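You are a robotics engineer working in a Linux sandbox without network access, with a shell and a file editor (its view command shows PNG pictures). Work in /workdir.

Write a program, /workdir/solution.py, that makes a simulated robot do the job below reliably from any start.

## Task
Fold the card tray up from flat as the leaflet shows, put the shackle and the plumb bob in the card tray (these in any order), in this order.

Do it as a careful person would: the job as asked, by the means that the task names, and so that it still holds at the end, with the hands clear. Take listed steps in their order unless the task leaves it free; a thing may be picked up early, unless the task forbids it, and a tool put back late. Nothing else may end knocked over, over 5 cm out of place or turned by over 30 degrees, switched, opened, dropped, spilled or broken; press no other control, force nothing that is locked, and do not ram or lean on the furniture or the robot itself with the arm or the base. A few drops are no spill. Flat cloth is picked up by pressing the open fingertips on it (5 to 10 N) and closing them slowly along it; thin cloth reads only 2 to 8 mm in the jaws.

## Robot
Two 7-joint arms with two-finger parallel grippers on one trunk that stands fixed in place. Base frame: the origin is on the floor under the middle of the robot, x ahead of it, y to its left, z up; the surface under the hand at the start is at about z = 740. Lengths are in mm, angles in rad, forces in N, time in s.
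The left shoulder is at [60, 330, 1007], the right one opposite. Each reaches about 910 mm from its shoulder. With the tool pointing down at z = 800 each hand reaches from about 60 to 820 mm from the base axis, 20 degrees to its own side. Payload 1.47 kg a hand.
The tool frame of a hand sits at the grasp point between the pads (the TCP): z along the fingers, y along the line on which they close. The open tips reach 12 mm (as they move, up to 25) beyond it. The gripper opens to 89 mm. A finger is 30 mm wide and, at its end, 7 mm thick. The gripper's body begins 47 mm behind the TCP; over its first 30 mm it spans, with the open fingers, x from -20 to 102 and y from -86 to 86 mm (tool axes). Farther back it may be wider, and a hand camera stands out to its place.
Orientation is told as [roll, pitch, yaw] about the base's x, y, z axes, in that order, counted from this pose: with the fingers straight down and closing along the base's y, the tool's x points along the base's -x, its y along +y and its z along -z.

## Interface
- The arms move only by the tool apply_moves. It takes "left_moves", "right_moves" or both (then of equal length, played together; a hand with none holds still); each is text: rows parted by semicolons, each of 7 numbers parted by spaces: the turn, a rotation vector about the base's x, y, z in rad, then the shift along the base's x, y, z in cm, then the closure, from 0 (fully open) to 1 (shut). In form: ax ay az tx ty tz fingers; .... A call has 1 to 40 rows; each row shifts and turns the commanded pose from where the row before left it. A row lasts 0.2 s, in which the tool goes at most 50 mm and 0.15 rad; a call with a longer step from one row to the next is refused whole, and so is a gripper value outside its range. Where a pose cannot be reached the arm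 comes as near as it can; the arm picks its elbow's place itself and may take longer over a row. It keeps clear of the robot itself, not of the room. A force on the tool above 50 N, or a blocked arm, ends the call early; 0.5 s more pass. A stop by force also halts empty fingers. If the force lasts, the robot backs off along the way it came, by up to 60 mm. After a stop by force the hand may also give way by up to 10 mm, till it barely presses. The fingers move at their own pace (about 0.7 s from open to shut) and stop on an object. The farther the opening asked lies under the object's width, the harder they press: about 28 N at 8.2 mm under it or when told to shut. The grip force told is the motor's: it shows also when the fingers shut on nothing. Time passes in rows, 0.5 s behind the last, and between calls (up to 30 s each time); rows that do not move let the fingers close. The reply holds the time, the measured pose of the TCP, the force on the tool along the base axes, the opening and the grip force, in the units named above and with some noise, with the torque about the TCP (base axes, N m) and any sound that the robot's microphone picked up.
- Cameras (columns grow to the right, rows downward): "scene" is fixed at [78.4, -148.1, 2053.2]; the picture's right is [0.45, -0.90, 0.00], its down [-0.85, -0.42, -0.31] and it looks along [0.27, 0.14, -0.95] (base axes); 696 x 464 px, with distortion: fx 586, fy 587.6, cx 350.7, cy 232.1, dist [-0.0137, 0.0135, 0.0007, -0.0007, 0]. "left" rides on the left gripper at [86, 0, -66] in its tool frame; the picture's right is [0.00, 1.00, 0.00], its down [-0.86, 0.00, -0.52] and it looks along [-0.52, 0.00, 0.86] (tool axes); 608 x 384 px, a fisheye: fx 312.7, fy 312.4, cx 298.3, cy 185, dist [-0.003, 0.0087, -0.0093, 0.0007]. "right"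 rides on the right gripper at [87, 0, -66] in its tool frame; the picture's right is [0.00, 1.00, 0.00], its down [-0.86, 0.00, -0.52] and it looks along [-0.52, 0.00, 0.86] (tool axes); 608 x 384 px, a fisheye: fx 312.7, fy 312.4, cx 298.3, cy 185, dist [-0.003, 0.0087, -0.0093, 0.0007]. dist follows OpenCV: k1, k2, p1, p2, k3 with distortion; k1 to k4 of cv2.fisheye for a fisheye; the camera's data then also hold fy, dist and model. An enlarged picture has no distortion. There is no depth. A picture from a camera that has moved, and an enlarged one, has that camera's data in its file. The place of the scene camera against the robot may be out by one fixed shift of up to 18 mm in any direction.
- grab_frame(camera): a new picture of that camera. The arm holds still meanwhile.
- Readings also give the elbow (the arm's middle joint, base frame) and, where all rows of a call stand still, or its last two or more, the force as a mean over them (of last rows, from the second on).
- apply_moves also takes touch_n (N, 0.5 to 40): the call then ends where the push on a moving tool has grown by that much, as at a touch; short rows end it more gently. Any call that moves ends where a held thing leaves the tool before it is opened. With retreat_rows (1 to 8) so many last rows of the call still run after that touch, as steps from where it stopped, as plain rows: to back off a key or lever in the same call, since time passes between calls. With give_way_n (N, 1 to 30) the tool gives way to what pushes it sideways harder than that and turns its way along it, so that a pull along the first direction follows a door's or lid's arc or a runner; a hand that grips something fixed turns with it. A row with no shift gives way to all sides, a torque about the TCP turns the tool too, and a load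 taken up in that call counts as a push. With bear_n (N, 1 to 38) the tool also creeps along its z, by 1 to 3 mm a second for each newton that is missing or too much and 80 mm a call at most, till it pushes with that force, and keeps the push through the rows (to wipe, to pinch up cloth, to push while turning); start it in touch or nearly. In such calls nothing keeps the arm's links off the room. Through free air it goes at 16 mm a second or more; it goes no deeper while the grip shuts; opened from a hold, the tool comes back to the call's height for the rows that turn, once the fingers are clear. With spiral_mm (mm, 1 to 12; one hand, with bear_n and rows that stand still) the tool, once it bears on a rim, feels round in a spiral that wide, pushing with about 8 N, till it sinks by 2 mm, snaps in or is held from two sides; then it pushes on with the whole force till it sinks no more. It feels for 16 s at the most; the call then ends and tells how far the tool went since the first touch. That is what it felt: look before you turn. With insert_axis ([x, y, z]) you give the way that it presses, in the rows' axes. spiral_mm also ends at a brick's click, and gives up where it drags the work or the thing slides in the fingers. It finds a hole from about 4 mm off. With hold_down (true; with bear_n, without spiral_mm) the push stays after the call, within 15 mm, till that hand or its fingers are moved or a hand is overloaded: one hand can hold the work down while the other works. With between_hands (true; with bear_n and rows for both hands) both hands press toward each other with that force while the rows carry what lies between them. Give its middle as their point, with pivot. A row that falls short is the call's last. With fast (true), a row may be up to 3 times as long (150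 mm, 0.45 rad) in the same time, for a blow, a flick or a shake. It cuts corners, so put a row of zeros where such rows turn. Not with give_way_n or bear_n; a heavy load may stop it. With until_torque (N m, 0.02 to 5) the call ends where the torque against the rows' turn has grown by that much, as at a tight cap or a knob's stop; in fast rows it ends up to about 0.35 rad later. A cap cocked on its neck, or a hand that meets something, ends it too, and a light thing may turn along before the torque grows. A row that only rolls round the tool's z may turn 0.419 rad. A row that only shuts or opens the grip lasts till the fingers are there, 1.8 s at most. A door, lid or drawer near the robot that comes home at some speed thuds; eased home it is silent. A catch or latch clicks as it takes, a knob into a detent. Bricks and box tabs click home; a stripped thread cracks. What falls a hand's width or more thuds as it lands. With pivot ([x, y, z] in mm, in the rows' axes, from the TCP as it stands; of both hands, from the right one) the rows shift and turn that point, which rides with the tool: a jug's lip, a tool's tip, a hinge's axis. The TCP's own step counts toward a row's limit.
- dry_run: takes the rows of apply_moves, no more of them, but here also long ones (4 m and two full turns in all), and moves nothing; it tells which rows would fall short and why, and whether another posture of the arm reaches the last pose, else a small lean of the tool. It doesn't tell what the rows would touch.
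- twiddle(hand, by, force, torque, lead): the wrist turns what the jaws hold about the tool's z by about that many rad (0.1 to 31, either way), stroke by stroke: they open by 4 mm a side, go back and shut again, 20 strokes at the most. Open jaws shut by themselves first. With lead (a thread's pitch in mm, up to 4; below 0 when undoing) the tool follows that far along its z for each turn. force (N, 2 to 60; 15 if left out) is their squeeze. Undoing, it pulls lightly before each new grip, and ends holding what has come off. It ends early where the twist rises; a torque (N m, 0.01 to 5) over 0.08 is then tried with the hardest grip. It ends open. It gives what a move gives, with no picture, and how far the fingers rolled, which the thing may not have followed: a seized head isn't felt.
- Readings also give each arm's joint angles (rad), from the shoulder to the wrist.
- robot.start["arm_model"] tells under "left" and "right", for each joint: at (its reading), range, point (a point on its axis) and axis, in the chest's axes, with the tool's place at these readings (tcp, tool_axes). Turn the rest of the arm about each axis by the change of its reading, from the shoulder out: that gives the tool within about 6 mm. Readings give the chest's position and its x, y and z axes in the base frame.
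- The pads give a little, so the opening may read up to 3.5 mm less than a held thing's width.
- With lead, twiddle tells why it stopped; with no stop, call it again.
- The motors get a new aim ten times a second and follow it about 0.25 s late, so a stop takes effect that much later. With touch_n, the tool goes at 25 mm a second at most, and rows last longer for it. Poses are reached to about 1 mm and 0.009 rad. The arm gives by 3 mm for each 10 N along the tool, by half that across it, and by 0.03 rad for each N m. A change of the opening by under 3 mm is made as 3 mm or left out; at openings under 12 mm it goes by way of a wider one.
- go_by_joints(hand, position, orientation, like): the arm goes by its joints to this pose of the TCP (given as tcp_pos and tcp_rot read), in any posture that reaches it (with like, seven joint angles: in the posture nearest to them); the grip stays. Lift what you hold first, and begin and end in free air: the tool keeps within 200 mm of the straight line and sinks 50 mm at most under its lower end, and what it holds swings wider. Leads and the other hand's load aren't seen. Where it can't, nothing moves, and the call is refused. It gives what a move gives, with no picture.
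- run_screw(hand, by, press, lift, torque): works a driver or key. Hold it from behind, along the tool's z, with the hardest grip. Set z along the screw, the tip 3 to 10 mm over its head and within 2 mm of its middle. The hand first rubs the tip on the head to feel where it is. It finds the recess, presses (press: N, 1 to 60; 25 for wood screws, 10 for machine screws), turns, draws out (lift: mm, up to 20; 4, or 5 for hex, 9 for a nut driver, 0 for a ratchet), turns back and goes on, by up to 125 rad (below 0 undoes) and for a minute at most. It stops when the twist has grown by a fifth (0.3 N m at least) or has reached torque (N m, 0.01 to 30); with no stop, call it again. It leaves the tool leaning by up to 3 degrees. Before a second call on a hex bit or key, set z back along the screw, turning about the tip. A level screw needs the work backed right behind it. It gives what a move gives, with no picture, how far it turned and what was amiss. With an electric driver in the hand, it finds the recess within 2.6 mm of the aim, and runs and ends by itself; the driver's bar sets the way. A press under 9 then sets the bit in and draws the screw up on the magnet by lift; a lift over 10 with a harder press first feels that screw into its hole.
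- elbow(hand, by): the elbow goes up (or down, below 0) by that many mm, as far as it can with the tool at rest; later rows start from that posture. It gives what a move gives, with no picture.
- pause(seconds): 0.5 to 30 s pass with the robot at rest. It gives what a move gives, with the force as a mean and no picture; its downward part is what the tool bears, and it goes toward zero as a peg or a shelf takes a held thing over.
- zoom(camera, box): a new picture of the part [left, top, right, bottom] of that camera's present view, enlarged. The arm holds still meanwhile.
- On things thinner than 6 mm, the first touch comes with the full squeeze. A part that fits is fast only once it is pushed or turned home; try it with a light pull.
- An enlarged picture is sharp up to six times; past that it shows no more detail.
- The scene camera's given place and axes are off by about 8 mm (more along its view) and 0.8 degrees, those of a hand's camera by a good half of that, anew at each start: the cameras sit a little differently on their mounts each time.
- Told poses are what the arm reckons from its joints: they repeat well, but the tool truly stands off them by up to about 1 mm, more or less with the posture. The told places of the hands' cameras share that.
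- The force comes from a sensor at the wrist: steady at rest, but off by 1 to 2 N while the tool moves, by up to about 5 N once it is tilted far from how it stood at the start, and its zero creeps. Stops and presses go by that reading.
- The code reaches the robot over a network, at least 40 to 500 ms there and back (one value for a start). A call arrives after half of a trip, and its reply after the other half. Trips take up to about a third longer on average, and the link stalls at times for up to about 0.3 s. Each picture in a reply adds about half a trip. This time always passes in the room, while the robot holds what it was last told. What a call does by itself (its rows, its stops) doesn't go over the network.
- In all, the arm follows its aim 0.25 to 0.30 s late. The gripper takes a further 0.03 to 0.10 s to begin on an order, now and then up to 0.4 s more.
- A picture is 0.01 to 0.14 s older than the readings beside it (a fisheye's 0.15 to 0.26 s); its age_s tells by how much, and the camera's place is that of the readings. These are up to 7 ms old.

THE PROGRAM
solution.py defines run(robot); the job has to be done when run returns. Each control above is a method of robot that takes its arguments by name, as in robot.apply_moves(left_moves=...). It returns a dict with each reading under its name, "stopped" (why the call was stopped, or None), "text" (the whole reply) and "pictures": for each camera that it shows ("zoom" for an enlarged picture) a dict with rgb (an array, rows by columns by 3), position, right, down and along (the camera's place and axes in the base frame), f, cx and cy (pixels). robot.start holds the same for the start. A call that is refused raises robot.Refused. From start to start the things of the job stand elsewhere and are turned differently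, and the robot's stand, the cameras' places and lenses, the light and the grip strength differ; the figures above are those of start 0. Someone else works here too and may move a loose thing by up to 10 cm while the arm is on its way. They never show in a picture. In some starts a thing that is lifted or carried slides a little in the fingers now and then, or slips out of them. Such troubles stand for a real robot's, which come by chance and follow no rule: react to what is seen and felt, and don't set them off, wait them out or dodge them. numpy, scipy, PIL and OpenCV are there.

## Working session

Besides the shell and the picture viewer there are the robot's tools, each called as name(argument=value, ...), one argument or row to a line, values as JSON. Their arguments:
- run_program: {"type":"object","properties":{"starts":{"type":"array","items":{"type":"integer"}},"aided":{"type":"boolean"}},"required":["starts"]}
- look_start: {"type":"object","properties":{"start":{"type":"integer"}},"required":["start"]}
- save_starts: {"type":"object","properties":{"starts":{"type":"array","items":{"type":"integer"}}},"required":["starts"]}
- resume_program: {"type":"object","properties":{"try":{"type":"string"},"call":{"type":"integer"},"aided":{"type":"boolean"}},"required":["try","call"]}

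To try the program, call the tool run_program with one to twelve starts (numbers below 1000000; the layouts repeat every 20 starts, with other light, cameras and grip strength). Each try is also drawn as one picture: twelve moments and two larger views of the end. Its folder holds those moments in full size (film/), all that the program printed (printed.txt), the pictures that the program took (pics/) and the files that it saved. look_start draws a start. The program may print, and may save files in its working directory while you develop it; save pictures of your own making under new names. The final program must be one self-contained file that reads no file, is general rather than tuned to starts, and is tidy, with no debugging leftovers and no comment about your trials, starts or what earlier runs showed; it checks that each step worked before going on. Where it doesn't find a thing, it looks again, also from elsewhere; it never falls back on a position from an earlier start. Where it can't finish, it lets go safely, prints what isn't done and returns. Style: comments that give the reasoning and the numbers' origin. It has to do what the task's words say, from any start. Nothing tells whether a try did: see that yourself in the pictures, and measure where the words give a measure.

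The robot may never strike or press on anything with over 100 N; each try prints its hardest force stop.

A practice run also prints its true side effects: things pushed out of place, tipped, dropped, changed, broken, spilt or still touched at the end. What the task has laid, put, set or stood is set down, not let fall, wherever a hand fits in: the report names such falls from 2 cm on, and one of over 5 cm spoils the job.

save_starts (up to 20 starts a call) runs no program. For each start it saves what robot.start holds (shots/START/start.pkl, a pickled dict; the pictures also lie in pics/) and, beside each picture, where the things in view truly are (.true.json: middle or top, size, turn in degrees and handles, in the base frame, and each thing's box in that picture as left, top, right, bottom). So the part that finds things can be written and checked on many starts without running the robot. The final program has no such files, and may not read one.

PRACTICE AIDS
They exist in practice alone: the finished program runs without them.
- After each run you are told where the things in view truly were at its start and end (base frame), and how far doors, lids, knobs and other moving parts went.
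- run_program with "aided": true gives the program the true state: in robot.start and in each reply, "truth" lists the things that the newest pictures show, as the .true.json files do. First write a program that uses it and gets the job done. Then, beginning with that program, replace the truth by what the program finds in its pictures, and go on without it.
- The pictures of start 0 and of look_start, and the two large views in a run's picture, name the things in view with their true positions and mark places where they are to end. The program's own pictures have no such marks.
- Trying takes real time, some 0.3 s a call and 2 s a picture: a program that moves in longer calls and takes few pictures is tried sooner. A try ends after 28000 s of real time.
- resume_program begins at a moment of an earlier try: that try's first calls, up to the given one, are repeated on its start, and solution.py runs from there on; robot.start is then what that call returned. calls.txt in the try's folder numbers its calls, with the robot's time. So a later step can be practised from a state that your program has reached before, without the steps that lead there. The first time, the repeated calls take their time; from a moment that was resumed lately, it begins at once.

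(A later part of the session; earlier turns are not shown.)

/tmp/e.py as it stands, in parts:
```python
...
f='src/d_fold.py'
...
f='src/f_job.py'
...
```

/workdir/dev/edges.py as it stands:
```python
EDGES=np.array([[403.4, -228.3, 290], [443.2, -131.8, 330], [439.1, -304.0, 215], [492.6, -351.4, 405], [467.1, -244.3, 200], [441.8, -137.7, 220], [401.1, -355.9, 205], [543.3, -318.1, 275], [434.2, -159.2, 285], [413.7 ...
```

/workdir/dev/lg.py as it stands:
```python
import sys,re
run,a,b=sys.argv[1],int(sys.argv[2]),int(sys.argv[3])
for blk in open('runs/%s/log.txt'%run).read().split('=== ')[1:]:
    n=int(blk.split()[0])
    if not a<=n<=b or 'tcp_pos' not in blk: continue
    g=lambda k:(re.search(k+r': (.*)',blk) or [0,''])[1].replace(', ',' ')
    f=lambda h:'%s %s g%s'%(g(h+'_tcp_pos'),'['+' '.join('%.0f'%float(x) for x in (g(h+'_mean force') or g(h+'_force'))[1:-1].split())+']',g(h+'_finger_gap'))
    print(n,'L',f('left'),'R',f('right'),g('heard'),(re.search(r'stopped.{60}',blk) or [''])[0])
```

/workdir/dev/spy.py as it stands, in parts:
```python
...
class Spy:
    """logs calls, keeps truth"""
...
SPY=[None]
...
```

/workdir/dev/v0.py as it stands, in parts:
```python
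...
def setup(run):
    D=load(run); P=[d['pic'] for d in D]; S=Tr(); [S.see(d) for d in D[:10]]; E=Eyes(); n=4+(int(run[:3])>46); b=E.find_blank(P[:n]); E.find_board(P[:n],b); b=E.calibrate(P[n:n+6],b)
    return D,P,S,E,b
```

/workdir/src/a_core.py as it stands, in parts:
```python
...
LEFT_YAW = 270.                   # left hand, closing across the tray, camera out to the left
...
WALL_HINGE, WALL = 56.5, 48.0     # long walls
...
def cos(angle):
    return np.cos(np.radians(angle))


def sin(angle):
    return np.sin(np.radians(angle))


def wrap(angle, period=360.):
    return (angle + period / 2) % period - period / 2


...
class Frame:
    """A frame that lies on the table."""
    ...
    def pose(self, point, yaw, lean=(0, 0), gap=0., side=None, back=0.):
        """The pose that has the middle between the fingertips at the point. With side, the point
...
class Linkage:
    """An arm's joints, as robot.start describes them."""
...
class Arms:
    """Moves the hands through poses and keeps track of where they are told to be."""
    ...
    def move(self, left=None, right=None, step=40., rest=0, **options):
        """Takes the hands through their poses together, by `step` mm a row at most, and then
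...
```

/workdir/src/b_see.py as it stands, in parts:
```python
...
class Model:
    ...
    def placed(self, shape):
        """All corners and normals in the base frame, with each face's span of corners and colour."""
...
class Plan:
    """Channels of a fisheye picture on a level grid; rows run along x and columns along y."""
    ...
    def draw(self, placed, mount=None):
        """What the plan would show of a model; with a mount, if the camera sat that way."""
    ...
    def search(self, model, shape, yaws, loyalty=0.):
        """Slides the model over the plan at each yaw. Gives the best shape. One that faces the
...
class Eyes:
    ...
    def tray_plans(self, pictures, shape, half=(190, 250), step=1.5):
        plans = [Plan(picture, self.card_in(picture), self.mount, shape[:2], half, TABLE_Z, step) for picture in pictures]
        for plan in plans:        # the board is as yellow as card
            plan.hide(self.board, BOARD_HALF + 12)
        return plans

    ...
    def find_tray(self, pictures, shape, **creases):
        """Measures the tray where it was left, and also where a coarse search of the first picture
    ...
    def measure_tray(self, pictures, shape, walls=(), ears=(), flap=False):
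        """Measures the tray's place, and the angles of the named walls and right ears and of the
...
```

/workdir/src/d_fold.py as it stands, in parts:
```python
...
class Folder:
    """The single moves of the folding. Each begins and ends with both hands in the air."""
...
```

```bash
cd /workdir; head -8 runs/056_start148/notes.txt; python3 dev/lg.py 056_start148 62 80; for r in 055_start140:96:97 055_start141:80:81 056_start150:79:80; do IFS=: read a b c <<< $r; python3 dev/lg.py $a $((b-3)) $((c+1)); echo; done
```

```text
43 look @448,187,19 W0,0 E0,0 F0,0,0 
survey edge 290 lf 581,309,20 board 456,-223,-48 mount [ 0.8 -3.5  1.   0.5 -0.1  0.1] card 10,-14,-41,495
   slide 1 448,187,19 440,145,4
62 look @447,147,6 W0,0 E0,0 F0,0,0 
96 look @440,149,6 W0,20 E0,0 F0,0,0 
117 look @442,151,5 W16,21 E0,0 F0,0,0 
140 look @443,152,5 W96,21 E-43,0 F0,0,0 
161 look @446,153,5 W96,95 E-43,-43 F0,0,0 
63 L [360.9 487.0 969.6] [-0 0 -0] g0.0 R [360.8 138.3 833.9] [0 0 -0] g0.0  
64 L [360.9 487.1 969.6] [0 0 -0] g0.0 R [361.3 137.9 774.1] [-0 0 0] g0.0  
65 L [360.7 486.9 969.7] [-0 0 -0] g0.0 R [362.3 140.0 766.9] [-1 -2 6] g0.0  
66 L [360.6 486.8 969.8] [-0 0 -0] g0.0 R [362.3 140.0 766.6] [-4 -7 22] g0.0  
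67 L [360.7 486.9 969.7] [-0 0 -0] g0.0 R [362.2 139.8 766.6] [-1 -2 20] g0.0  
68 L [360.6 486.9 969.7] [-0 0 -0] g0.0 R [362.1 139.8 766.6] [-1 -2 23] g0.0  
69 L [541.7 156.1 833.9] [0 -0 -1] g43.6 R [362.1 139.8 766.6] [-1 -2 23] g0.0  
70 L [541.1 156.1 773.5] [-0 -0 -0] g43.6 R [362.1 139.8 766.6] [-0 -2 22] g0.0  
71 L [541.8 156.0 767.2] [0 0 -0] g43.6 R [362.0 140.0 767.6] [-1 -1 2] g0.0  stopped in row 4 (left hand): the force on the tool changed by as m
72 L [541.8 156.0 767.2] [-0 0 -0] g43.6 R [362.3 140.8 766.8] [-2 -4 14] g0.0  
73 L [541.8 156.0 767.3] [-0 0 -0] g43.6 R [362.3 140.8 766.7] [-2 -5 18] g0.0  
74 L [541.8 156.0 767.3] [-0 0 -0] g43.6 R [362.2 140.7 766.6] [-2 -3 21] g0.0  
75 L [541.8 156.0 767.2] [-0 0 -0] g43.6 R [362.1 140.6 766.6] [0 -0 21] g0.0  
76 L [541.8 156.0 767.3] [-0 0 -0] g43.6 R [362.1 140.6 766.6] [-0 -1 23] g0.0  
77 L [532.4 156.1 769.1] [8 0 -0] g45.2 R [362.1 140.6 766.6] [-0 -1 23] g0.0  
78 L [532.5 156.1 768.2] [6 -0 -0] g44.8 R [362.1 140.6 766.6] [-0 -1 23] g0.0  
79 L [527.4 156.0 810.8] [10 0 1] g45.6 R [361.5 140.8 766.7] [-1 -1 24] g0.0  
80 L [450.7 148.7 919.0] [5 2 7] g44.0 R [360.7 140.3 768.4] [-2 -2 25] g0.0  stopped in row 18 (right hand): the force on the tool passed its li
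93 L [536.7 170.0 767.3] [-0 0 -0] g44.0 R [357.6 160.7 766.4] [-2 -3 21] g0.0  
94 L [536.7 170.0 767.3] [-0 0 -0] g44.0 R [357.5 160.7 766.4] [-1 -2 22] g0.0  
95 L [527.9 169.9 768.9] [8 -0 -0] g45.6 R [357.4 160.7 766.4] [-1 -2 22] g0.0  
96 L [528.2 170.0 768.5] [6 -1 -0] g45.2 R [357.4 160.7 766.4] [-1 -2 22] g0.0  
97 L [528.3 170.0 768.2] [5 -0 -0] g45.2 R [357.4 160.7 766.4] [-1 -2 22] g0.0  
98 L [523.0 170.1 810.9] [9 1 1] g46.0 R [357.0 160.7 766.5] [-2 -1 21] g0.0  

77 L [543.6 167.4 768.1] [-0 -1 0] g44.4 R [363.9 151.0 767.7] [-0 -1 22] g0.0  
78 L [533.4 167.0 769.1] [6 -1 -0] g46.1 R [363.9 151.0 767.7] [-0 -1 23] g0.0  
79 L [533.8 167.1 768.6] [5 -1 0] g45.2 R [363.9 151.0 767.7] [-0 -1 23] g0.0  
80 L [528.5 166.9 811.1] [8 -0 1] g46.1 R [363.4 150.8 767.6] [-1 -1 22] g0.0  
81 L [451.1 158.9 917.5] [4 1 7] g45.2 R [362.9 150.8 767.7] [-1 -1 23] g0.0  
82 L [545.2 168.4 792.3] [-1 -0 0] g44.4 R [362.9 150.8 767.6] [-1 -1 23] g0.0  

76 L [542.8 155.7 766.9] [-0 -0 0] g44.2 R [362.4 149.7 766.3] [-0 -2 22] g0.0  
77 L [532.2 155.7 768.1] [7 0 0] g45.1 R [362.4 149.7 766.3] [-0 -2 22] g0.0  
78 L [532.5 155.8 767.3] [5 0 0] g44.8 R [362.4 149.7 766.3] [-0 -2 22] g0.0  
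79 L [527.3 155.5 809.9] [10 0 1] g46.1 R [362.1 149.8 766.3] [-1 -2 22] g0.0  
80 L [448.0 151.5 914.9] [4 2 6] g44.8 R [361.5 149.7 766.5] [-2 -2 22] g0.0  
81 L [544.9 155.6 790.8] [-0 0 0] g44.2 R [361.8 149.7 766.4] [-1 -2 22] g0.0  
```

```bash
cd /workdir; cat > dev/r2.py <<'E'
Linkage.__init__=lambda *a:None
def run(robot):
    S=SPY[0]=Spy(robot); A=Arms(S); F=Folder(A)
    A.aim['left'][3]=wrap(A.aim['left'][3]-270)+270; A.aim['left'][6]=44
    tray=Frame(447,147,6,740)
    def pad(x, z, lean=8): return tray.pose((x, 0, z), LEFT_YAW, (lean, 0), 44, side=(1, 0))
    def swung(angle, squeeze):
        radius = 2 * WALL_HINGE + WALL - 0.5 - squeeze
        return pad(radius * cos(angle) - WALL_HINGE, floor + radius * sin(angle), 8 + 0.3 * angle)
    floor=0.5; extra=-0.5
    print(A.aim['left'], swung(15,10+extra))
    A.aim['left']=swung(15,10+extra)
    def rep(tag): r=A.reading; print(tag,r['t'],'R',r['right_tcp_pos'],r['right_force'],r.get('right_mean force'),'L',r['left_force'],r.get('left_mean force'))
    try:
        A.move(left=A.aim['left'],rest=30); rep('still')
        A.move(left=[swung(angle, by + extra) for angle, by in ((25, 10), (35, 9), (45, 8), (55, 7), (66, 7))], step=12, rest=3); rep('swing')
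        for i in range(3): A.move(left=A.aim['left'],rest=30); rep('still')
    except Failed as e: print(e); rep('stop')
E
./mkd dev/r2.py
```

```text
(no output)
```

resume_program(
  try="056_start148",
  call=79,
)

```text
start 148: the program ran to its end; ended at 165 s after 5 calls; force stops 0; side effects: card tray front is still touched; card tray back is still touched; picture: runs/057_start148/film.png
truly, at the start (base frame, mm): card tray middle [447.0, 186.0, 741.0], turned 109.0 degrees; shackle middle [417.0, -259.0, 759.0], turned 132.0 degrees; card tray inside top [444.0, 185.0, 743.0], turned 109.0 degrees; plumb bob middle [498.0, -186.0, 761.0], turned -148.0 degrees; goods board middle [457.0, -222.0, 744.0], turned 132.0 degrees; card tray left inner wall middle [503.0, 29.0, 741.0], turned to -0.0 degrees (shut 90.0, open 0.0); card tray left back ear middle [409.0, 57.0, 741.0], turned to 0.0 degrees (shut 90.0, open 0.0); card tray left wall top middle [494.0, 54.0, 741.0], turned to -0.0 degrees (shut 90.0, open 0.0); card tray left outer wall middle [485.0, 80.0, 741.0], turned to 0.0 degrees (shut 90.0, open 0.0); card tray back wall middle [371.0, 159.0, 741.0], turned to -0.0 degrees (shut 90.0, open 0.0); card tray right outer wall middle [410.0, 292.0, 741.0], turned to 0.0 degrees (shut 90.0, open 0.0); card tray front wall middle [523.0, 213.0, 741.0], turned to -0.0 degrees (shut 90.0, open 0.0); card tray right back ear middle [336.0, 263.0, 741.0], turned to -0.0 degrees (shut 90.0, open 0.0); card tray right wall top middle [401.0, 318.0, 741.0], turned to -0.0 degrees (shut 90.0, open 0.0); card tray right front ear middle [486.0, 316.0, 741.0], turned to -0.0 degrees (shut 90.0, open 0.0); card tray left front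 ear middle [558.0, 109.0, 741.0], turned to -0.0 degrees (shut 90.0, open 0.0)
truly, at the end (base frame, mm): card tray middle [415.0, 145.0, 793.0], turned 96.0 degrees; shackle middle [417.0, -259.0, 759.0], turned 132.0 degrees; card tray inside top [412.0, 145.0, 790.0], turned 96.0 degrees; plumb bob middle [498.0, -186.0, 761.0], turned -148.0 degrees; card tray back wall middle [367.0, 140.0, 742.0], turned to 64.2 degrees (shut 90.0, open 0.0); card tray front wall middle [448.0, 148.0, 866.0], turned to 4.5 degrees (shut 90.0, open 0.0); card tray right back ear middle [357.0, 249.0, 742.0], turned to 0.3 degrees (shut 90.0, open 0.0); card tray left back ear middle [380.0, 31.0, 742.0], turned to 1.3 degrees (shut 90.0, open 0.0); card tray left front ear middle [459.0, 40.0, 865.0], turned to 0.0 degrees (shut 90.0, open 0.0); card tray right front ear middle [435.0, 257.0, 865.0], turned to 0.1 degrees (shut 90.0, open 0.0); card tray right outer wall middle [402.0, 257.0, 793.0], turned to 2.0 degrees (shut 90.0, open 0.0); card tray left outer wall middle [426.0, 33.0, 793.0], turned to 1.8 degrees (shut 90.0, open 0.0); card tray right wall top middle [398.0, 284.0, 794.0], turned to 0.0 degrees (shut 90.0, open 0.0); card tray left wall top middle [428.0, 6.0, 793.0], turned to -0.0 degrees (shut 90.0, open 0.0); card tray right inner wall middle [395.0, 310.0, 794.0], turned to 0.0 degrees (shut 90.0, open 0.0); card tray left inner wall middle [430.0, -21.0, 794.0], turned to -0.0 degrees (shut 90.0, open 0.0)
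truly, parts that move: card tray left inner wall turns from 90 (shut) to 0 (open) degrees: -0 at the start, -0 to -0 on the way, -0 at the end; card tray left back ear turns from 90 (shut) to 0 (open) degrees: 0 at the start, -1.3 to 1.3 on the way, 1.3 at the end; card tray left wall top turns from 90 (shut) to 0 (open) degrees: -0 at the start, -0 to -0 on the way, -0 at the end; card tray left outer wall turns from 90 (shut) to 0 (open) degrees: 0 at the start, 0 to 2.5 on the way, 1.8 at the end; card tray back wall turns from 90 (shut) to 0 (open) degrees: -0 at the start, -0 to 64.2 on the way, 64.2 at the end; card tray right outer wall turns from 90 (shut) to 0 (open) degrees: 0 at the start, 0 to 2.2 on the way, 2 at the end; card tray front wall turns from 90 (shut) to 0 (open) degrees: -0 at the start, -0 to 6.5 on the way, 4.5 at the end; card tray right back ear turns from 90 (shut) to 0 (open) degrees: -0 at the start, -0 to 0.3 on the way, 0.3 at the end
[527.3 155.8 811.  276.1  11.5   1.2  44. ] [519.7 154.6 807.7 276.   12.4   1.3  44. ]
still 140.4 R [361.8, 140.5, 766.8] [-1.4, -1.3, 23.7] [-1.0, -1.28, 23.63] L [9.5, 0.4, 1.0] [9.56, 0.19, 0.99]
swing 144.7 R [361.0, 140.8, 767.2] [-1.2, -1.6, 23.7] [-1.9, -1.86, 24.58] L [2.4, 0.6, 0.4] [4.84, 1.41, 6.53]
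still 151.5 R [361.0, 140.8, 766.8] [-1.8, -1.7, 24.1] [-1.86, -1.72, 24.25] L [1.2, 0.1, -1.0] [1.22, 0.28, -1.01]
still 158.4 R [361.0, 140.8, 766.8] [-1.8, -1.7, 24.1] [-1.86, -1.57, 24.07] L [1.3, 0.3, -0.9] [1.18, 0.09, -0.87]
still 165.2 R [361.0, 140.9, 766.8] [-1.7, -1.6, 23.8] [-1.83, -1.47, 24.03] L [1.3, 0.1, -0.8] [1.23, 0.14, -0.85]
```

```bash
cd /workdir; cat > dev/pf.py <<'E'
import sys,re,numpy as np
for run in sys.argv[1:]:
    for blk in open('runs/%s/log.txt'%run).read().split('=== ')[1:]:
        n=int(blk.split()[0])
        if 'tcp_pos' not in blk: continue
        g=lambda k:eval((re.search(k+r': (.*)',blk) or [0,'None'])[1])
        L,R=g('left_tcp_pos'),g('right_tcp_pos')
        if n<125 and 905<L[2]<925 and R[2]<775 and g('left_mean force') and 'apply' in blk[:20] and 43<g('left_finger_gap')<47:
            print(run,n,L,g('left_force'),g('left_mean force'),g('left_finger_gap'),'R',R,g('right_force'),g('right_mean force'),'STOP'*('passed its' in blk)); break
E
python3 dev/pf.py $(ls runs | grep -E "^05[256]")
```

```text
052_start123 97 [489.2, 121.9, 912.9] [0.9, 0.9, -1.1] [2.2, 1.13, 1.91] 44.4 R [403.3, 119.8, 765.9] [-2.7, -3.3, 23.9] [-2.62, -3.22, 23.94] 
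052_start125 100 [433.1, 165.0, 914.1] [-0.3, 1.4, -1.7] [1.26, 1.93, 1.53] 44.8 R [348.2, 164.1, 766.6] [-1.5, -1.7, 22.1] [-1.46, -1.73, 22.28] 
052_start131 77 [327.6, 163.7, 913.5] [1.5, 1.1, 0.5] [2.33, 1.23, 2.43] 44.9 R [243.4, 155.9, 766.5] [-1.3, -3.6, 22.7] [-1.42, -3.47, 22.62] 
052_start132 123 [389.1, 194.4, 917.1] [4.7, 2.4, 6.1] [5.37, 3.07, 7.54] 45.3 R [301.8, 192.4, 766.9] [-1.0, -2.5, 25.1] [-1.05, -2.47, 25.08] 
052_start136 100 [422.4, 214.1, 919.3] [4.5, 1.2, 5.2] [4.48, 1.47, 5.27] 43.9 R [334.6, 214.1, 765.6] [-1.7, -2.6, 22.4] [-1.51, -2.65, 22.24] 
055_start140 99 [443.3, 164.4, 917.9] [3.8, 0.8, 5.2] [4.08, 0.53, 6.12] 44.8 R [356.8, 160.7, 766.5] [-1.9, -1.3, 21.5] [-1.86, -1.18, 21.51] 
055_start141 81 [451.1, 158.9, 917.5] [3.8, 0.8, 5.9] [4.14, 0.78, 6.6] 45.2 R [362.9, 150.8, 767.7] [-1.4, -1.1, 23.1] [-1.37, -1.11, 23.06] 
055_start142 81 [430.9, 155.3, 919.1] [-0.1, 0.3, 0.1] [4.11, 3.54, 7.52] 44.1 R [340.8, 150.0, 767.3] [-0.4, -1.1, 2.0] [-2.39, -3.15, 26.09] STOP
055_start144 79 [385.5, 150.5, 914.7] [0.9, 0.2, -0.7] [2.01, 1.22, 2.11] 44.1 R [300.5, 146.4, 766.8] [-2.0, -1.9, 22.4] [-1.96, -1.86, 22.36] 
055_start146 79 [394.7, 169.0, 915.7] [2.2, 0.6, 3.8] [3.77, 1.46, 6.37] 44.8 R [307.0, 169.4, 766.3] [-2.0, -1.6, 22.9] [-1.77, -1.47, 22.41] 
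055_start147 80 [438.8, 149.5, 918.5] [4.1, 2.5, 6.2] [4.16, 2.3, 6.54] 44.8 R [350.8, 144.3, 766.1] [-2.4, -3.3, 22.1] [-2.34, -3.3, 21.98] 
056_start148 80 [450.7, 148.7, 919.0] [2.0, -0.2, 1.5] [4.81, 1.71, 7.3] 44.0 R [360.7, 140.3, 768.4] [-1.3, -1.3, 3.6] [-1.97, -2.01, 25.16] STOP
056_start149 80 [438.5, 166.2, 918.1] [4.6, 5.6, 6.4] [4.93, 5.5, 7.14] 44.8 R [349.8, 158.2, 766.5] [-2.2, -3.1, 25.4] [-2.1, -3.08, 25.45] 
056_start150 80 [448.0, 151.5, 914.9] [2.8, 1.2, 3.6] [3.91, 1.56, 5.82] 44.8 R [361.5, 149.7, 766.5] [-1.6, -2.5, 22.5] [-1.52, -2.39, 22.43] 
056_start153 80 [448.4, 151.8, 916.5] [3.9, 0.9, 5.1] [4.36, 1.5, 6.14] 45.2 R [360.7, 144.7, 766.7] [-1.9, -2.1, 22.7] [-1.86, -2.02, 22.67] 
056_start154 80 [399.6, 161.8, 918.0] [3.1, 1.0, 4.6] [3.58, 0.98, 5.71] 44.8 R [311.7, 165.8, 765.8] [-1.6, -1.5, 24.3] [-1.58, -1.51, 24.2] 
056_start155 80 [410.1, 163.9, 912.1] [0.3, 0.7, -0.4] [2.55, 0.78, 4.06] 44.5 R [326.1, 163.0, 766.8] [-1.6, -2.3, 23.5] [-1.44, -2.15, 23.05] 
```

```bash
cd /workdir; for r in 056_start148 056_start154; do cat runs/$r/notes.txt; done; for r in $(ls runs | grep -E "^05[56]"); do echo $r $(grep -c look runs/$r/notes.txt) $(grep -E "r170|r110|lower" runs/$r/notes.txt | awk '{ if ($1=="lower") printf "L%s/%s ", $2,$4; else printf "%s ", $(NF-1)}'); done
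```

```text
43 look @448,187,19 W0,0 E0,0 F0,0,0 
survey edge 290 lf 581,309,20 board 456,-223,-48 mount [ 0.8 -3.5  1.   0.5 -0.1  0.1] card 10,-14,-41,495
   slide 1 448,187,19 440,145,4
62 look @447,147,6 W0,0 E0,0 F0,0,0 
96 look @440,149,6 W0,20 E0,0 F0,0,0 
117 look @442,151,5 W16,21 E0,0 F0,0,0 
140 look @443,152,5 W96,21 E-43,0 F0,0,0 
161 look @446,153,5 W96,95 E-43,-43 F0,0,0 
186 look @447,152,5 W96,95 E87,88 F0,0,0 
220 look @447,153,5 W89,89 E87,88 F44,11,34 
261 look @448,153,6 W89,89 E87,88 F90,68,89 
277 look @439,151,4 W89,89 E-43,-43 F0,0,0 
302 look @439,151,4 W89,89 E85,87 F0,0,0 
335 look @440,151,4 W89,89 E85,87 F44,8,39 
377 look @441,151,4 W89,89 E85,87 F90,67,91 
   380 shackle r170 z749 418,-263,222 q0.86
   384 shackle r110 z749 418,-264,222 q0.89
   390 shackle r20 z806 438,172,184 q0.86
   lower -0.3 shift 1,0 gap 42.8
401 look @440,150,4 W89,89 E85,87 F89,91,88 
   401 shackle r70 z743 441,173,184 q0.86
   401 plumb bob r70 z743 458,192,15 q0.00
   404 plumb bob r170 z749 493,-188,212 q0.74
   408 plumb bob r110 z749 491,-190,212 q0.79
   414 plumb bob r20 z806 437,113,184 q0.75
   lower -1.3 shift 1,0 gap 27.6
   m2 440,150,4 q0.65 1s
425 look @440,150,4 W89,89 E85,87 F89,91,88 
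   425 shackle r70 z743 441,173,185 q0.87
   425 plumb bob r70 z743 441,113,184 q0.88
end 425 796.1
43 look @422,98,-29 W0,0 E0,0 F0,0,0 elb-349
survey edge 287 lf 567,-54,-15 board 420,-187,-47 mount [ 0.5 -2.1 -8.5  0.   0.2  0. ] card 10,-16,-47,505
   slide 1 422,98,-29 400,165,0
62 look @398,162,-1 W0,0 E0,0 F0,0,0 
91 look @397,164,-2 W0,19 E0,0 F0,0,0 
111 look @398,165,-2 W12,27 E0,0 F0,0,0 
134 look @398,165,-2 W94,27 E-43,0 F0,0,0 
155 look @398,165,-2 W94,97 E-43,-43 F0,0,0 
170 look @394,177,4 W94,97 E-43,-43 F0,0,0 
195 look @394,177,4 W94,97 E86,88 F0,0,0 
229 look @395,177,4 W89,89 E86,88 F43,13,33 
269 look @396,175,4 W89,89 E86,88 F90,68,86 
286 look @392,175,4 W89,89 E-43,-43 F0,0,0 
312 look @392,174,4 W89,89 E85,88 F0,0,0 
346 look @394,174,4 W89,89 E85,88 F44,16,30 
388 look @395,171,5 W89,89 E85,88 F91,66,90 
   391 shackle r170 z749 459,-142,44 q0.85
   395 shackle r110 z749 459,-144,43 q0.89
   401 shackle r20 z806 395,150,4 q0.76
   lower 0.3 shift 1,0 gap 42.9
   m2 395,171,4 q0.62 1s
412 look @395,171,4 W89,89 E85,88 F89,91,88 
   412 shackle r70 z743 398,151,5 q0.85
   412 plumb bob r70 z743 373,152,91 q0.00
   415 plumb bob r170 z749 387,-219,34 q0.73
   419 plumb bob r110 z749 387,-220,33 q0.69
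   425 plumb bob r20 z806 396,207,5 q0.53
   lower -0.2 shift 1,0 gap 27.5
   m2 395,171,5 q0.57 1s
436 look @395,171,5 W89,89 E85,88 F89,91,88 
   436 shackle r70 z743 398,151,5 q0.86
   436 plumb bob r70 z743 401,210,4 q0.87
end 436 820.0
055_start140 16 474,-159,38 473,-161,37 L0.2/3,0 394,-228,28 393,-229,27 L-0.6/3,0
055_start141 15 465,-136,92 465,-137,92 L-0.4/1,0 474,-241,82 473,-242,81 L-1.2/-0,0
055_start142 16 412,-223,52 412,-224,52 L0.5/1,0 352,-310,43 352,-311,42 L-0.5/-0,-0
055_start144 16 485,-123,111 486,-124,111 L0.5/1,0 528,-219,101 528,-220,101 L-0.8/1,0
055_start146 15 365,-347,222 366,-347,222 L0.1/-0,0 439,-271,213 438,-272,212 L-0.4/1,-0
055_start147 15 508,-225,40 507,-225,40 L-0.3/2,0 431,-296,30 430,-296,29 L-1.1/-0,0
056_start148 15 418,-263,222 418,-264,222 L-0.3/1,0 493,-188,212 491,-190,212 L-1.3/1,0
056_start149 16 449,-254,262 450,-254,262 L0.0/-1,-0 458,-148,252 457,-150,251 L-0.7/2,0
056_start150 15 459,-221,325 458,-221,324 L0.2/1,0 369,-165,315 369,-165,315 L-0.5/0,0
056_start153 15 454,-264,287 455,-263,286 L0.2/1,0 419,-164,277 418,-165,276 L-0.5/1,0
056_start154 16 459,-142,44 459,-144,43 L0.3/1,0 387,-219,34 387,-220,33 L-0.2/1,0
056_start155 15 472,-140,88 472,-140,88 L-0.2/1,0 475,-246,79 475,-245,78 L-1.1/2,0
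```

```bash
cd /workdir; cat dev/v6.py dev/v0.py; ls runs/056_start154 | tail -12; grep -h "m2" runs/05[56]*/notes.txt
```

```text
exec(open('dev/v0.py').read())
rows=[]
for run,idx in [a.split(':') for a in sys.argv[1:]]:
    D,P,S,E,b=setup(run)
    idx=int(idx); [S.see(d) for d in D[:idx+2 if idx>=0 else len(D)+idx+2]]
    sh=S.state(0); pics=[P[idx],P[idx+1]]
    plans=E.tray_plans(pics,sh)
    print(run,D[idx]['n'],sh.round(0),[round(p.match(E.tray_model,sh),2) for p in plans],E.card.round(2))
    im=np.hstack([np.hstack([np.uint8(p.seen*p.valid[...,None]*255)]) for p in plans]+[cv2.resize(p['rgb'],(400,253)) for p in pics[:1]])
    rows.append(im)
from PIL import Image
Image.fromarray(np.vstack(rows)).save('v/a.png')
import pickle,glob,sys,time,numpy as np,cv2
cv2.setNumThreads(1)
for f in('src/a_core.py','src/b_see.py','src/c_plan.py','src/d_fold.py','src/e_load.py','src/f_job.py','dev/edges.py'): exec(open(f).read())
exec(open('dev/spy.py').read().split('def note(*a)')[0])
def load(run): return [dict(pickle.load(open(f,'rb')),n=int(f.split('pic_')[1][:-4])) for f in sorted(glob.glob('runs/%s/pic_*.pkl'%run),key=lambda f:int(f.split('pic_')[1][:-4]))]
class Tr(Spy):
    def __init__(s): s.T={}
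    def see(s,d):
        for t in d['truth'] or []: s.T[t['name']]=t
def show(plans,model,shape):
    return np.vstack([np.hstack([np.uint8(p.seen*p.valid[...,None]*255),np.uint8(p.draw(model.placed(shape))*255)]) for p in plans])
def setup(run):
    D=load(run); P=[d['pic'] for d in D]; S=Tr(); [S.see(d) for d in D[:10]]; E=Eyes(); n=4+(int(run[:3])>46); b=E.find_blank(P[:n]); E.find_board(P[:n],b); b=E.calibrate(P[n:n+6],b)
    return D,P,S,E,b
pic_395.pkl
pic_401.pkl
pic_409.pkl
pic_412.pkl
pic_415.pkl
pic_419.pkl
pic_425.pkl
pic_433.pkl
pic_436.pkl
pics
printed.txt
solution.py
   m2 427,161,4 q0.68 1s
   m2 427,160,4 q0.61 1s
   m2 388,150,1 q0.68 1s
   m2 388,150,1 q0.61 1s
   m2 400,168,-1 q0.68 1s
   m2 400,168,-1 q0.63 1s
   m2 442,149,4 q0.63 1s
   m2 440,150,4 q0.65 1s
   m2 447,172,4 q0.68 1s
   m2 443,151,4 q0.64 1s
   m2 395,171,4 q0.62 1s
   m2 395,171,5 q0.57 1s
```

View /workdir/runs/056_start154/film.png

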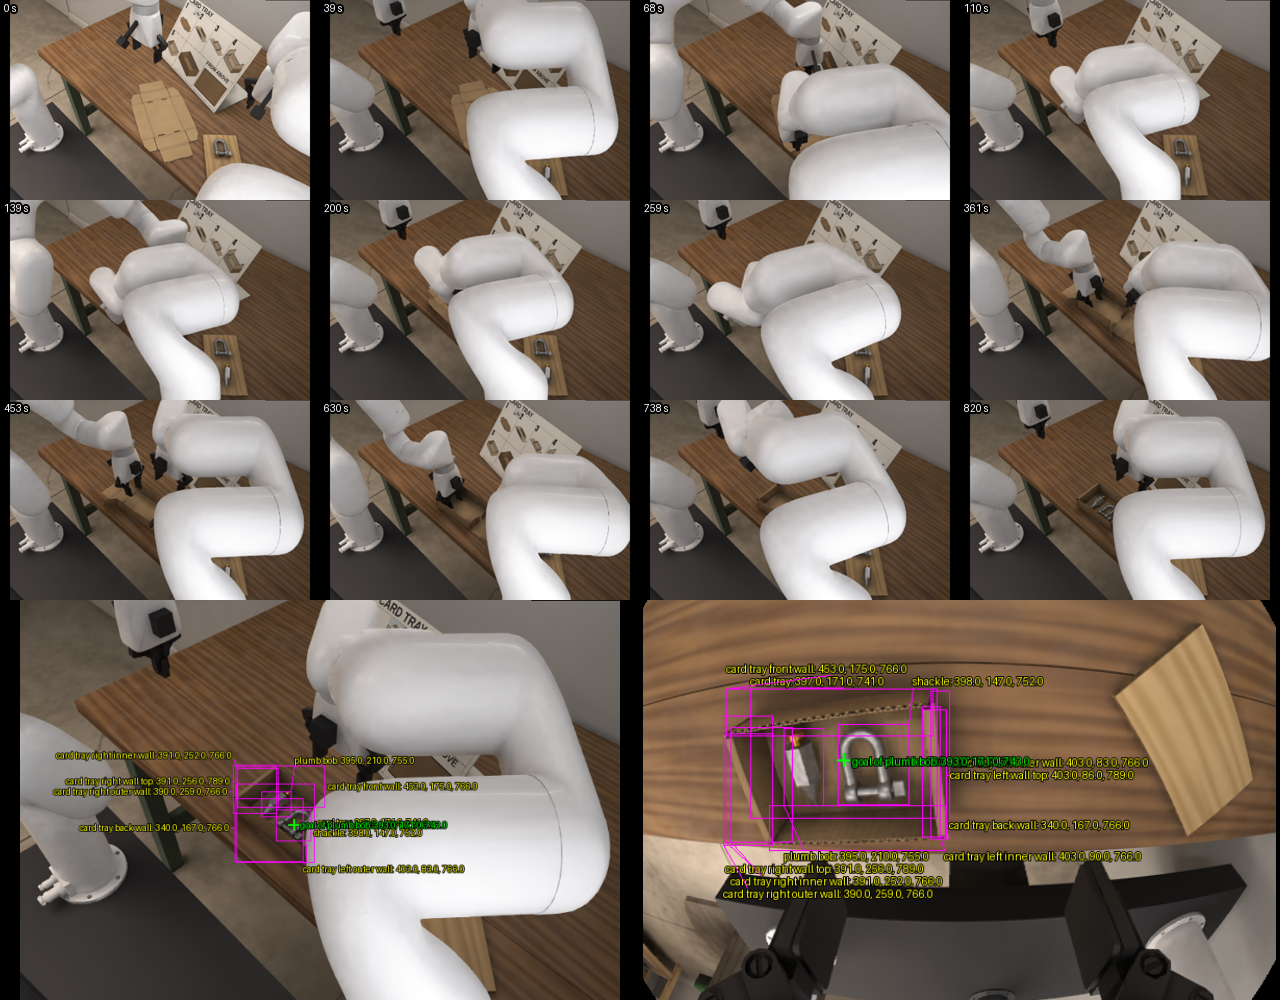

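```bash
cd /workdir; cat > dev/v7.py <<'E'
exec(open('dev/v0.py').read())
rows=[]
for run in sys.argv[1:]:
    D,P,S,E,b=setup(run)
    last=[l for l in open('runs/%s/notes.txt'%run) if 'look @' in l][-1]
    sh=np.r_[eval(last.split('@')[1].split()[0]),89,89,88,88,88,88,89,91,88,89,91,88].astype(float)
    pics=P[-2:]
    sh,q=E.measure_tray(pics,sh)
    plans=E.tray_plans(pics,sh,(110,150),1.)
    print(run,sh[:3].round(0),round(q,2))
    p=plans[0]
    rgb=Plan(pics[0],np.float32(pics[0]['rgb']),E.mount,sh[:2],(110,150),740,1.)
    rows.append(np.hstack([np.uint8(rgb.seen),np.uint8(p.seen*p.valid[...,None]*255),np.uint8(p.draw(E.tray_model.placed(sh))*255)]))
from PIL import Image
Image.fromarray(np.vstack(rows)).save('v/a.png')
E
python3 dev/v7.py 056_start154 055_start140 056_start155
```

```text
056_start154 [395. 171.   5.] 0.57
055_start140 [442. 164.   4.] 0.71
056_start155 [410. 162.   4.] 0.7
```

View /workdir/v/a.png

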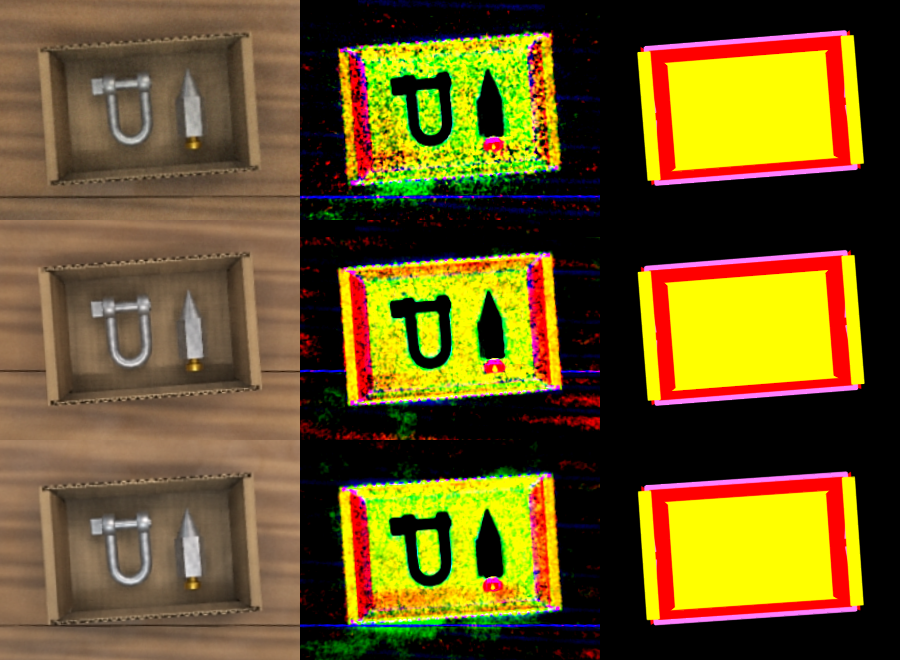

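```bash
cd /workdir; cat > dev/v8.py <<'E'
exec(open('dev/v0.py').read())
for run in sys.argv[1:]:
    D,P,S,E,b=setup(run)
    last=[l for l in open('runs/%s/notes.txt'%run) if 'look @' in l][-1]
    sh=np.r_[eval(last.split('@')[1].split()[0]),89,89,88,88,88,88,89,91,88,89,91,88].astype(float)
    out=[]
    for i in range(-12,0):
        for start in (sh,np.r_[450,-250,sh[2:]]):
            s,q=E.find_tray([P[i]],start.copy())
            out.append('%d:%.2f(%.0f,%.0f)'%(D[i]['n'],q,np.linalg.norm(s[:2]-sh[:2]),wrap(s[2]-sh[2],180)))
    print(run,' '.join(out))
E
(python3 dev/v8.py 056_start154 055_start140 056_start155 &  python3 dev/v8.py 055_start141 056_start148 055_start146; wait)
```

```text
056_start154 385:0.73(0,-1) 385:-0.02(402,-9) 388:0.76(2,-0) 388:-0.03(318,-51) 391:0.67(7,-1) 391:-0.03(402,9) 395:-0.03(305,44) 395:-0.03(331,-53) 401:0.58(1,0) 401:0.00(425,0) 409:0.62(1,-1) 409:-0.03(401,-12) 412:0.65(2,-0) 412:-0.06(383,11) 415:0.54(7,-0) 415:-0.02(401,8) 419:0.00(0,0) 419:-0.07(408,-2) 425:0.51(2,-2) 425:0.00(425,0) 433:0.57(1,-1) 433:-0.02(396,-13) 436:0.59(2,0) 436:-0.02(319,-51)
055_start140 392:0.88(1,0) 392:0.01(321,-55) 395:0.89(1,1) 395:-0.00(320,-56) 398:0.84(5,-0) 398:-0.01(392,4) 402:-0.01(7,5) 402:-0.01(330,-58) 408:0.69(1,1) 408:-0.08(329,-49) 416:0.79(1,0) 416:-0.02(389,-11) 419:0.80(1,1) 419:-0.02(320,-56) 422:0.75(5,-1) 422:-0.01(392,4) 426:0.00(0,0) 426:-0.03(400,-6) 432:0.61(2,-1) 432:0.00(414,0) 440:0.71(1,0) 440:0.02(321,-56) 443:0.73(1,1) 443:0.00(320,-56)
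056_start155 373:0.87(1,-0) 373:-0.05(335,-6) 376:0.91(2,0) 376:-0.04(410,-7) 379:0.89(5,0) 379:-0.01(399,-8) 383:0.00(0,0) 383:-0.00(529,-56) 389:0.67(2,1) 389:-0.00(424,-0) 397:0.77(1,-0) 397:-0.05(335,-6) 400:0.81(1,0) 400:-0.05(409,-5) 403:0.78(5,0) 403:-0.01(399,-8) 407:0.00(0,0) 407:-0.01(405,-11) 413:0.60(2,-2) 413:0.00(414,0) 421:0.71(1,-0) 421:-0.07(434,-5) 424:0.75(1,0) 424:-0.03(409,-3)
055_start141 368:0.88(1,0) 368:-0.04(413,-1) 371:0.91(1,1) 371:-0.00(335,-57) 374:0.89(5,-0) 374:-0.02(387,-6) 378:0.00(0,0) 378:-0.01(396,-10) 384:0.71(1,0) 384:-0.00(430,1) 392:0.78(1,0) 392:-0.02(420,-0) 395:0.81(1,1) 395:-0.04(399,-4) 398:0.75(4,-0) 398:-0.01(387,-6) 402:0.00(0,0) 402:0.00(395,1) 408:0.62(2,-1) 408:0.00(406,0) 416:0.72(1,0) 416:-0.02(414,-2) 419:0.74(1,1) 419:-0.00(341,-60)
056_start148 374:0.81(1,-0) 374:0.02(338,-44) 377:0.84(2,-0) 377:-0.02(402,3) 380:0.65(7,-1) 380:-0.01(389,-9) 384:0.00(0,0) 384:-0.05(401,-4) 390:0.60(2,-1) 390:0.00(404,-0) 398:0.71(1,-0) 398:0.02(337,-44) 401:0.72(1,0) 401:-0.01(402,3) 404:0.49(7,-1) 404:-0.02(389,-9) 408:-0.04(0,0) 408:0.00(360,-50) 414:0.57(2,1) 414:-0.10(392,9) 422:0.66(1,-0) 422:0.02(337,-44) 425:0.67(2,0) 425:0.00(329,-51)
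055_start146 373:0.79(1,-0) 373:-0.11(442,-45) 376:0.80(1,0) 376:-0.09(462,9) 379:-0.03(14,1) 379:-0.06(481,-45) 383:0.00(0,0) 383:-0.05(400,-5) 389:0.52(2,-0) 389:0.00(421,0) 397:0.68(1,-0) 397:-0.14(456,7) 400:0.71(1,0) 400:-0.07(463,6) 403:0.01(13,3) 403:-0.06(428,-7) 407:0.00(0,0) 407:-0.05(463,-39) 413:0.53(1,1) 413:-0.01(539,-45) 421:0.63(1,-0) 421:-0.12(454,14) 424:0.65(1,0) 424:-0.07(462,6)
```

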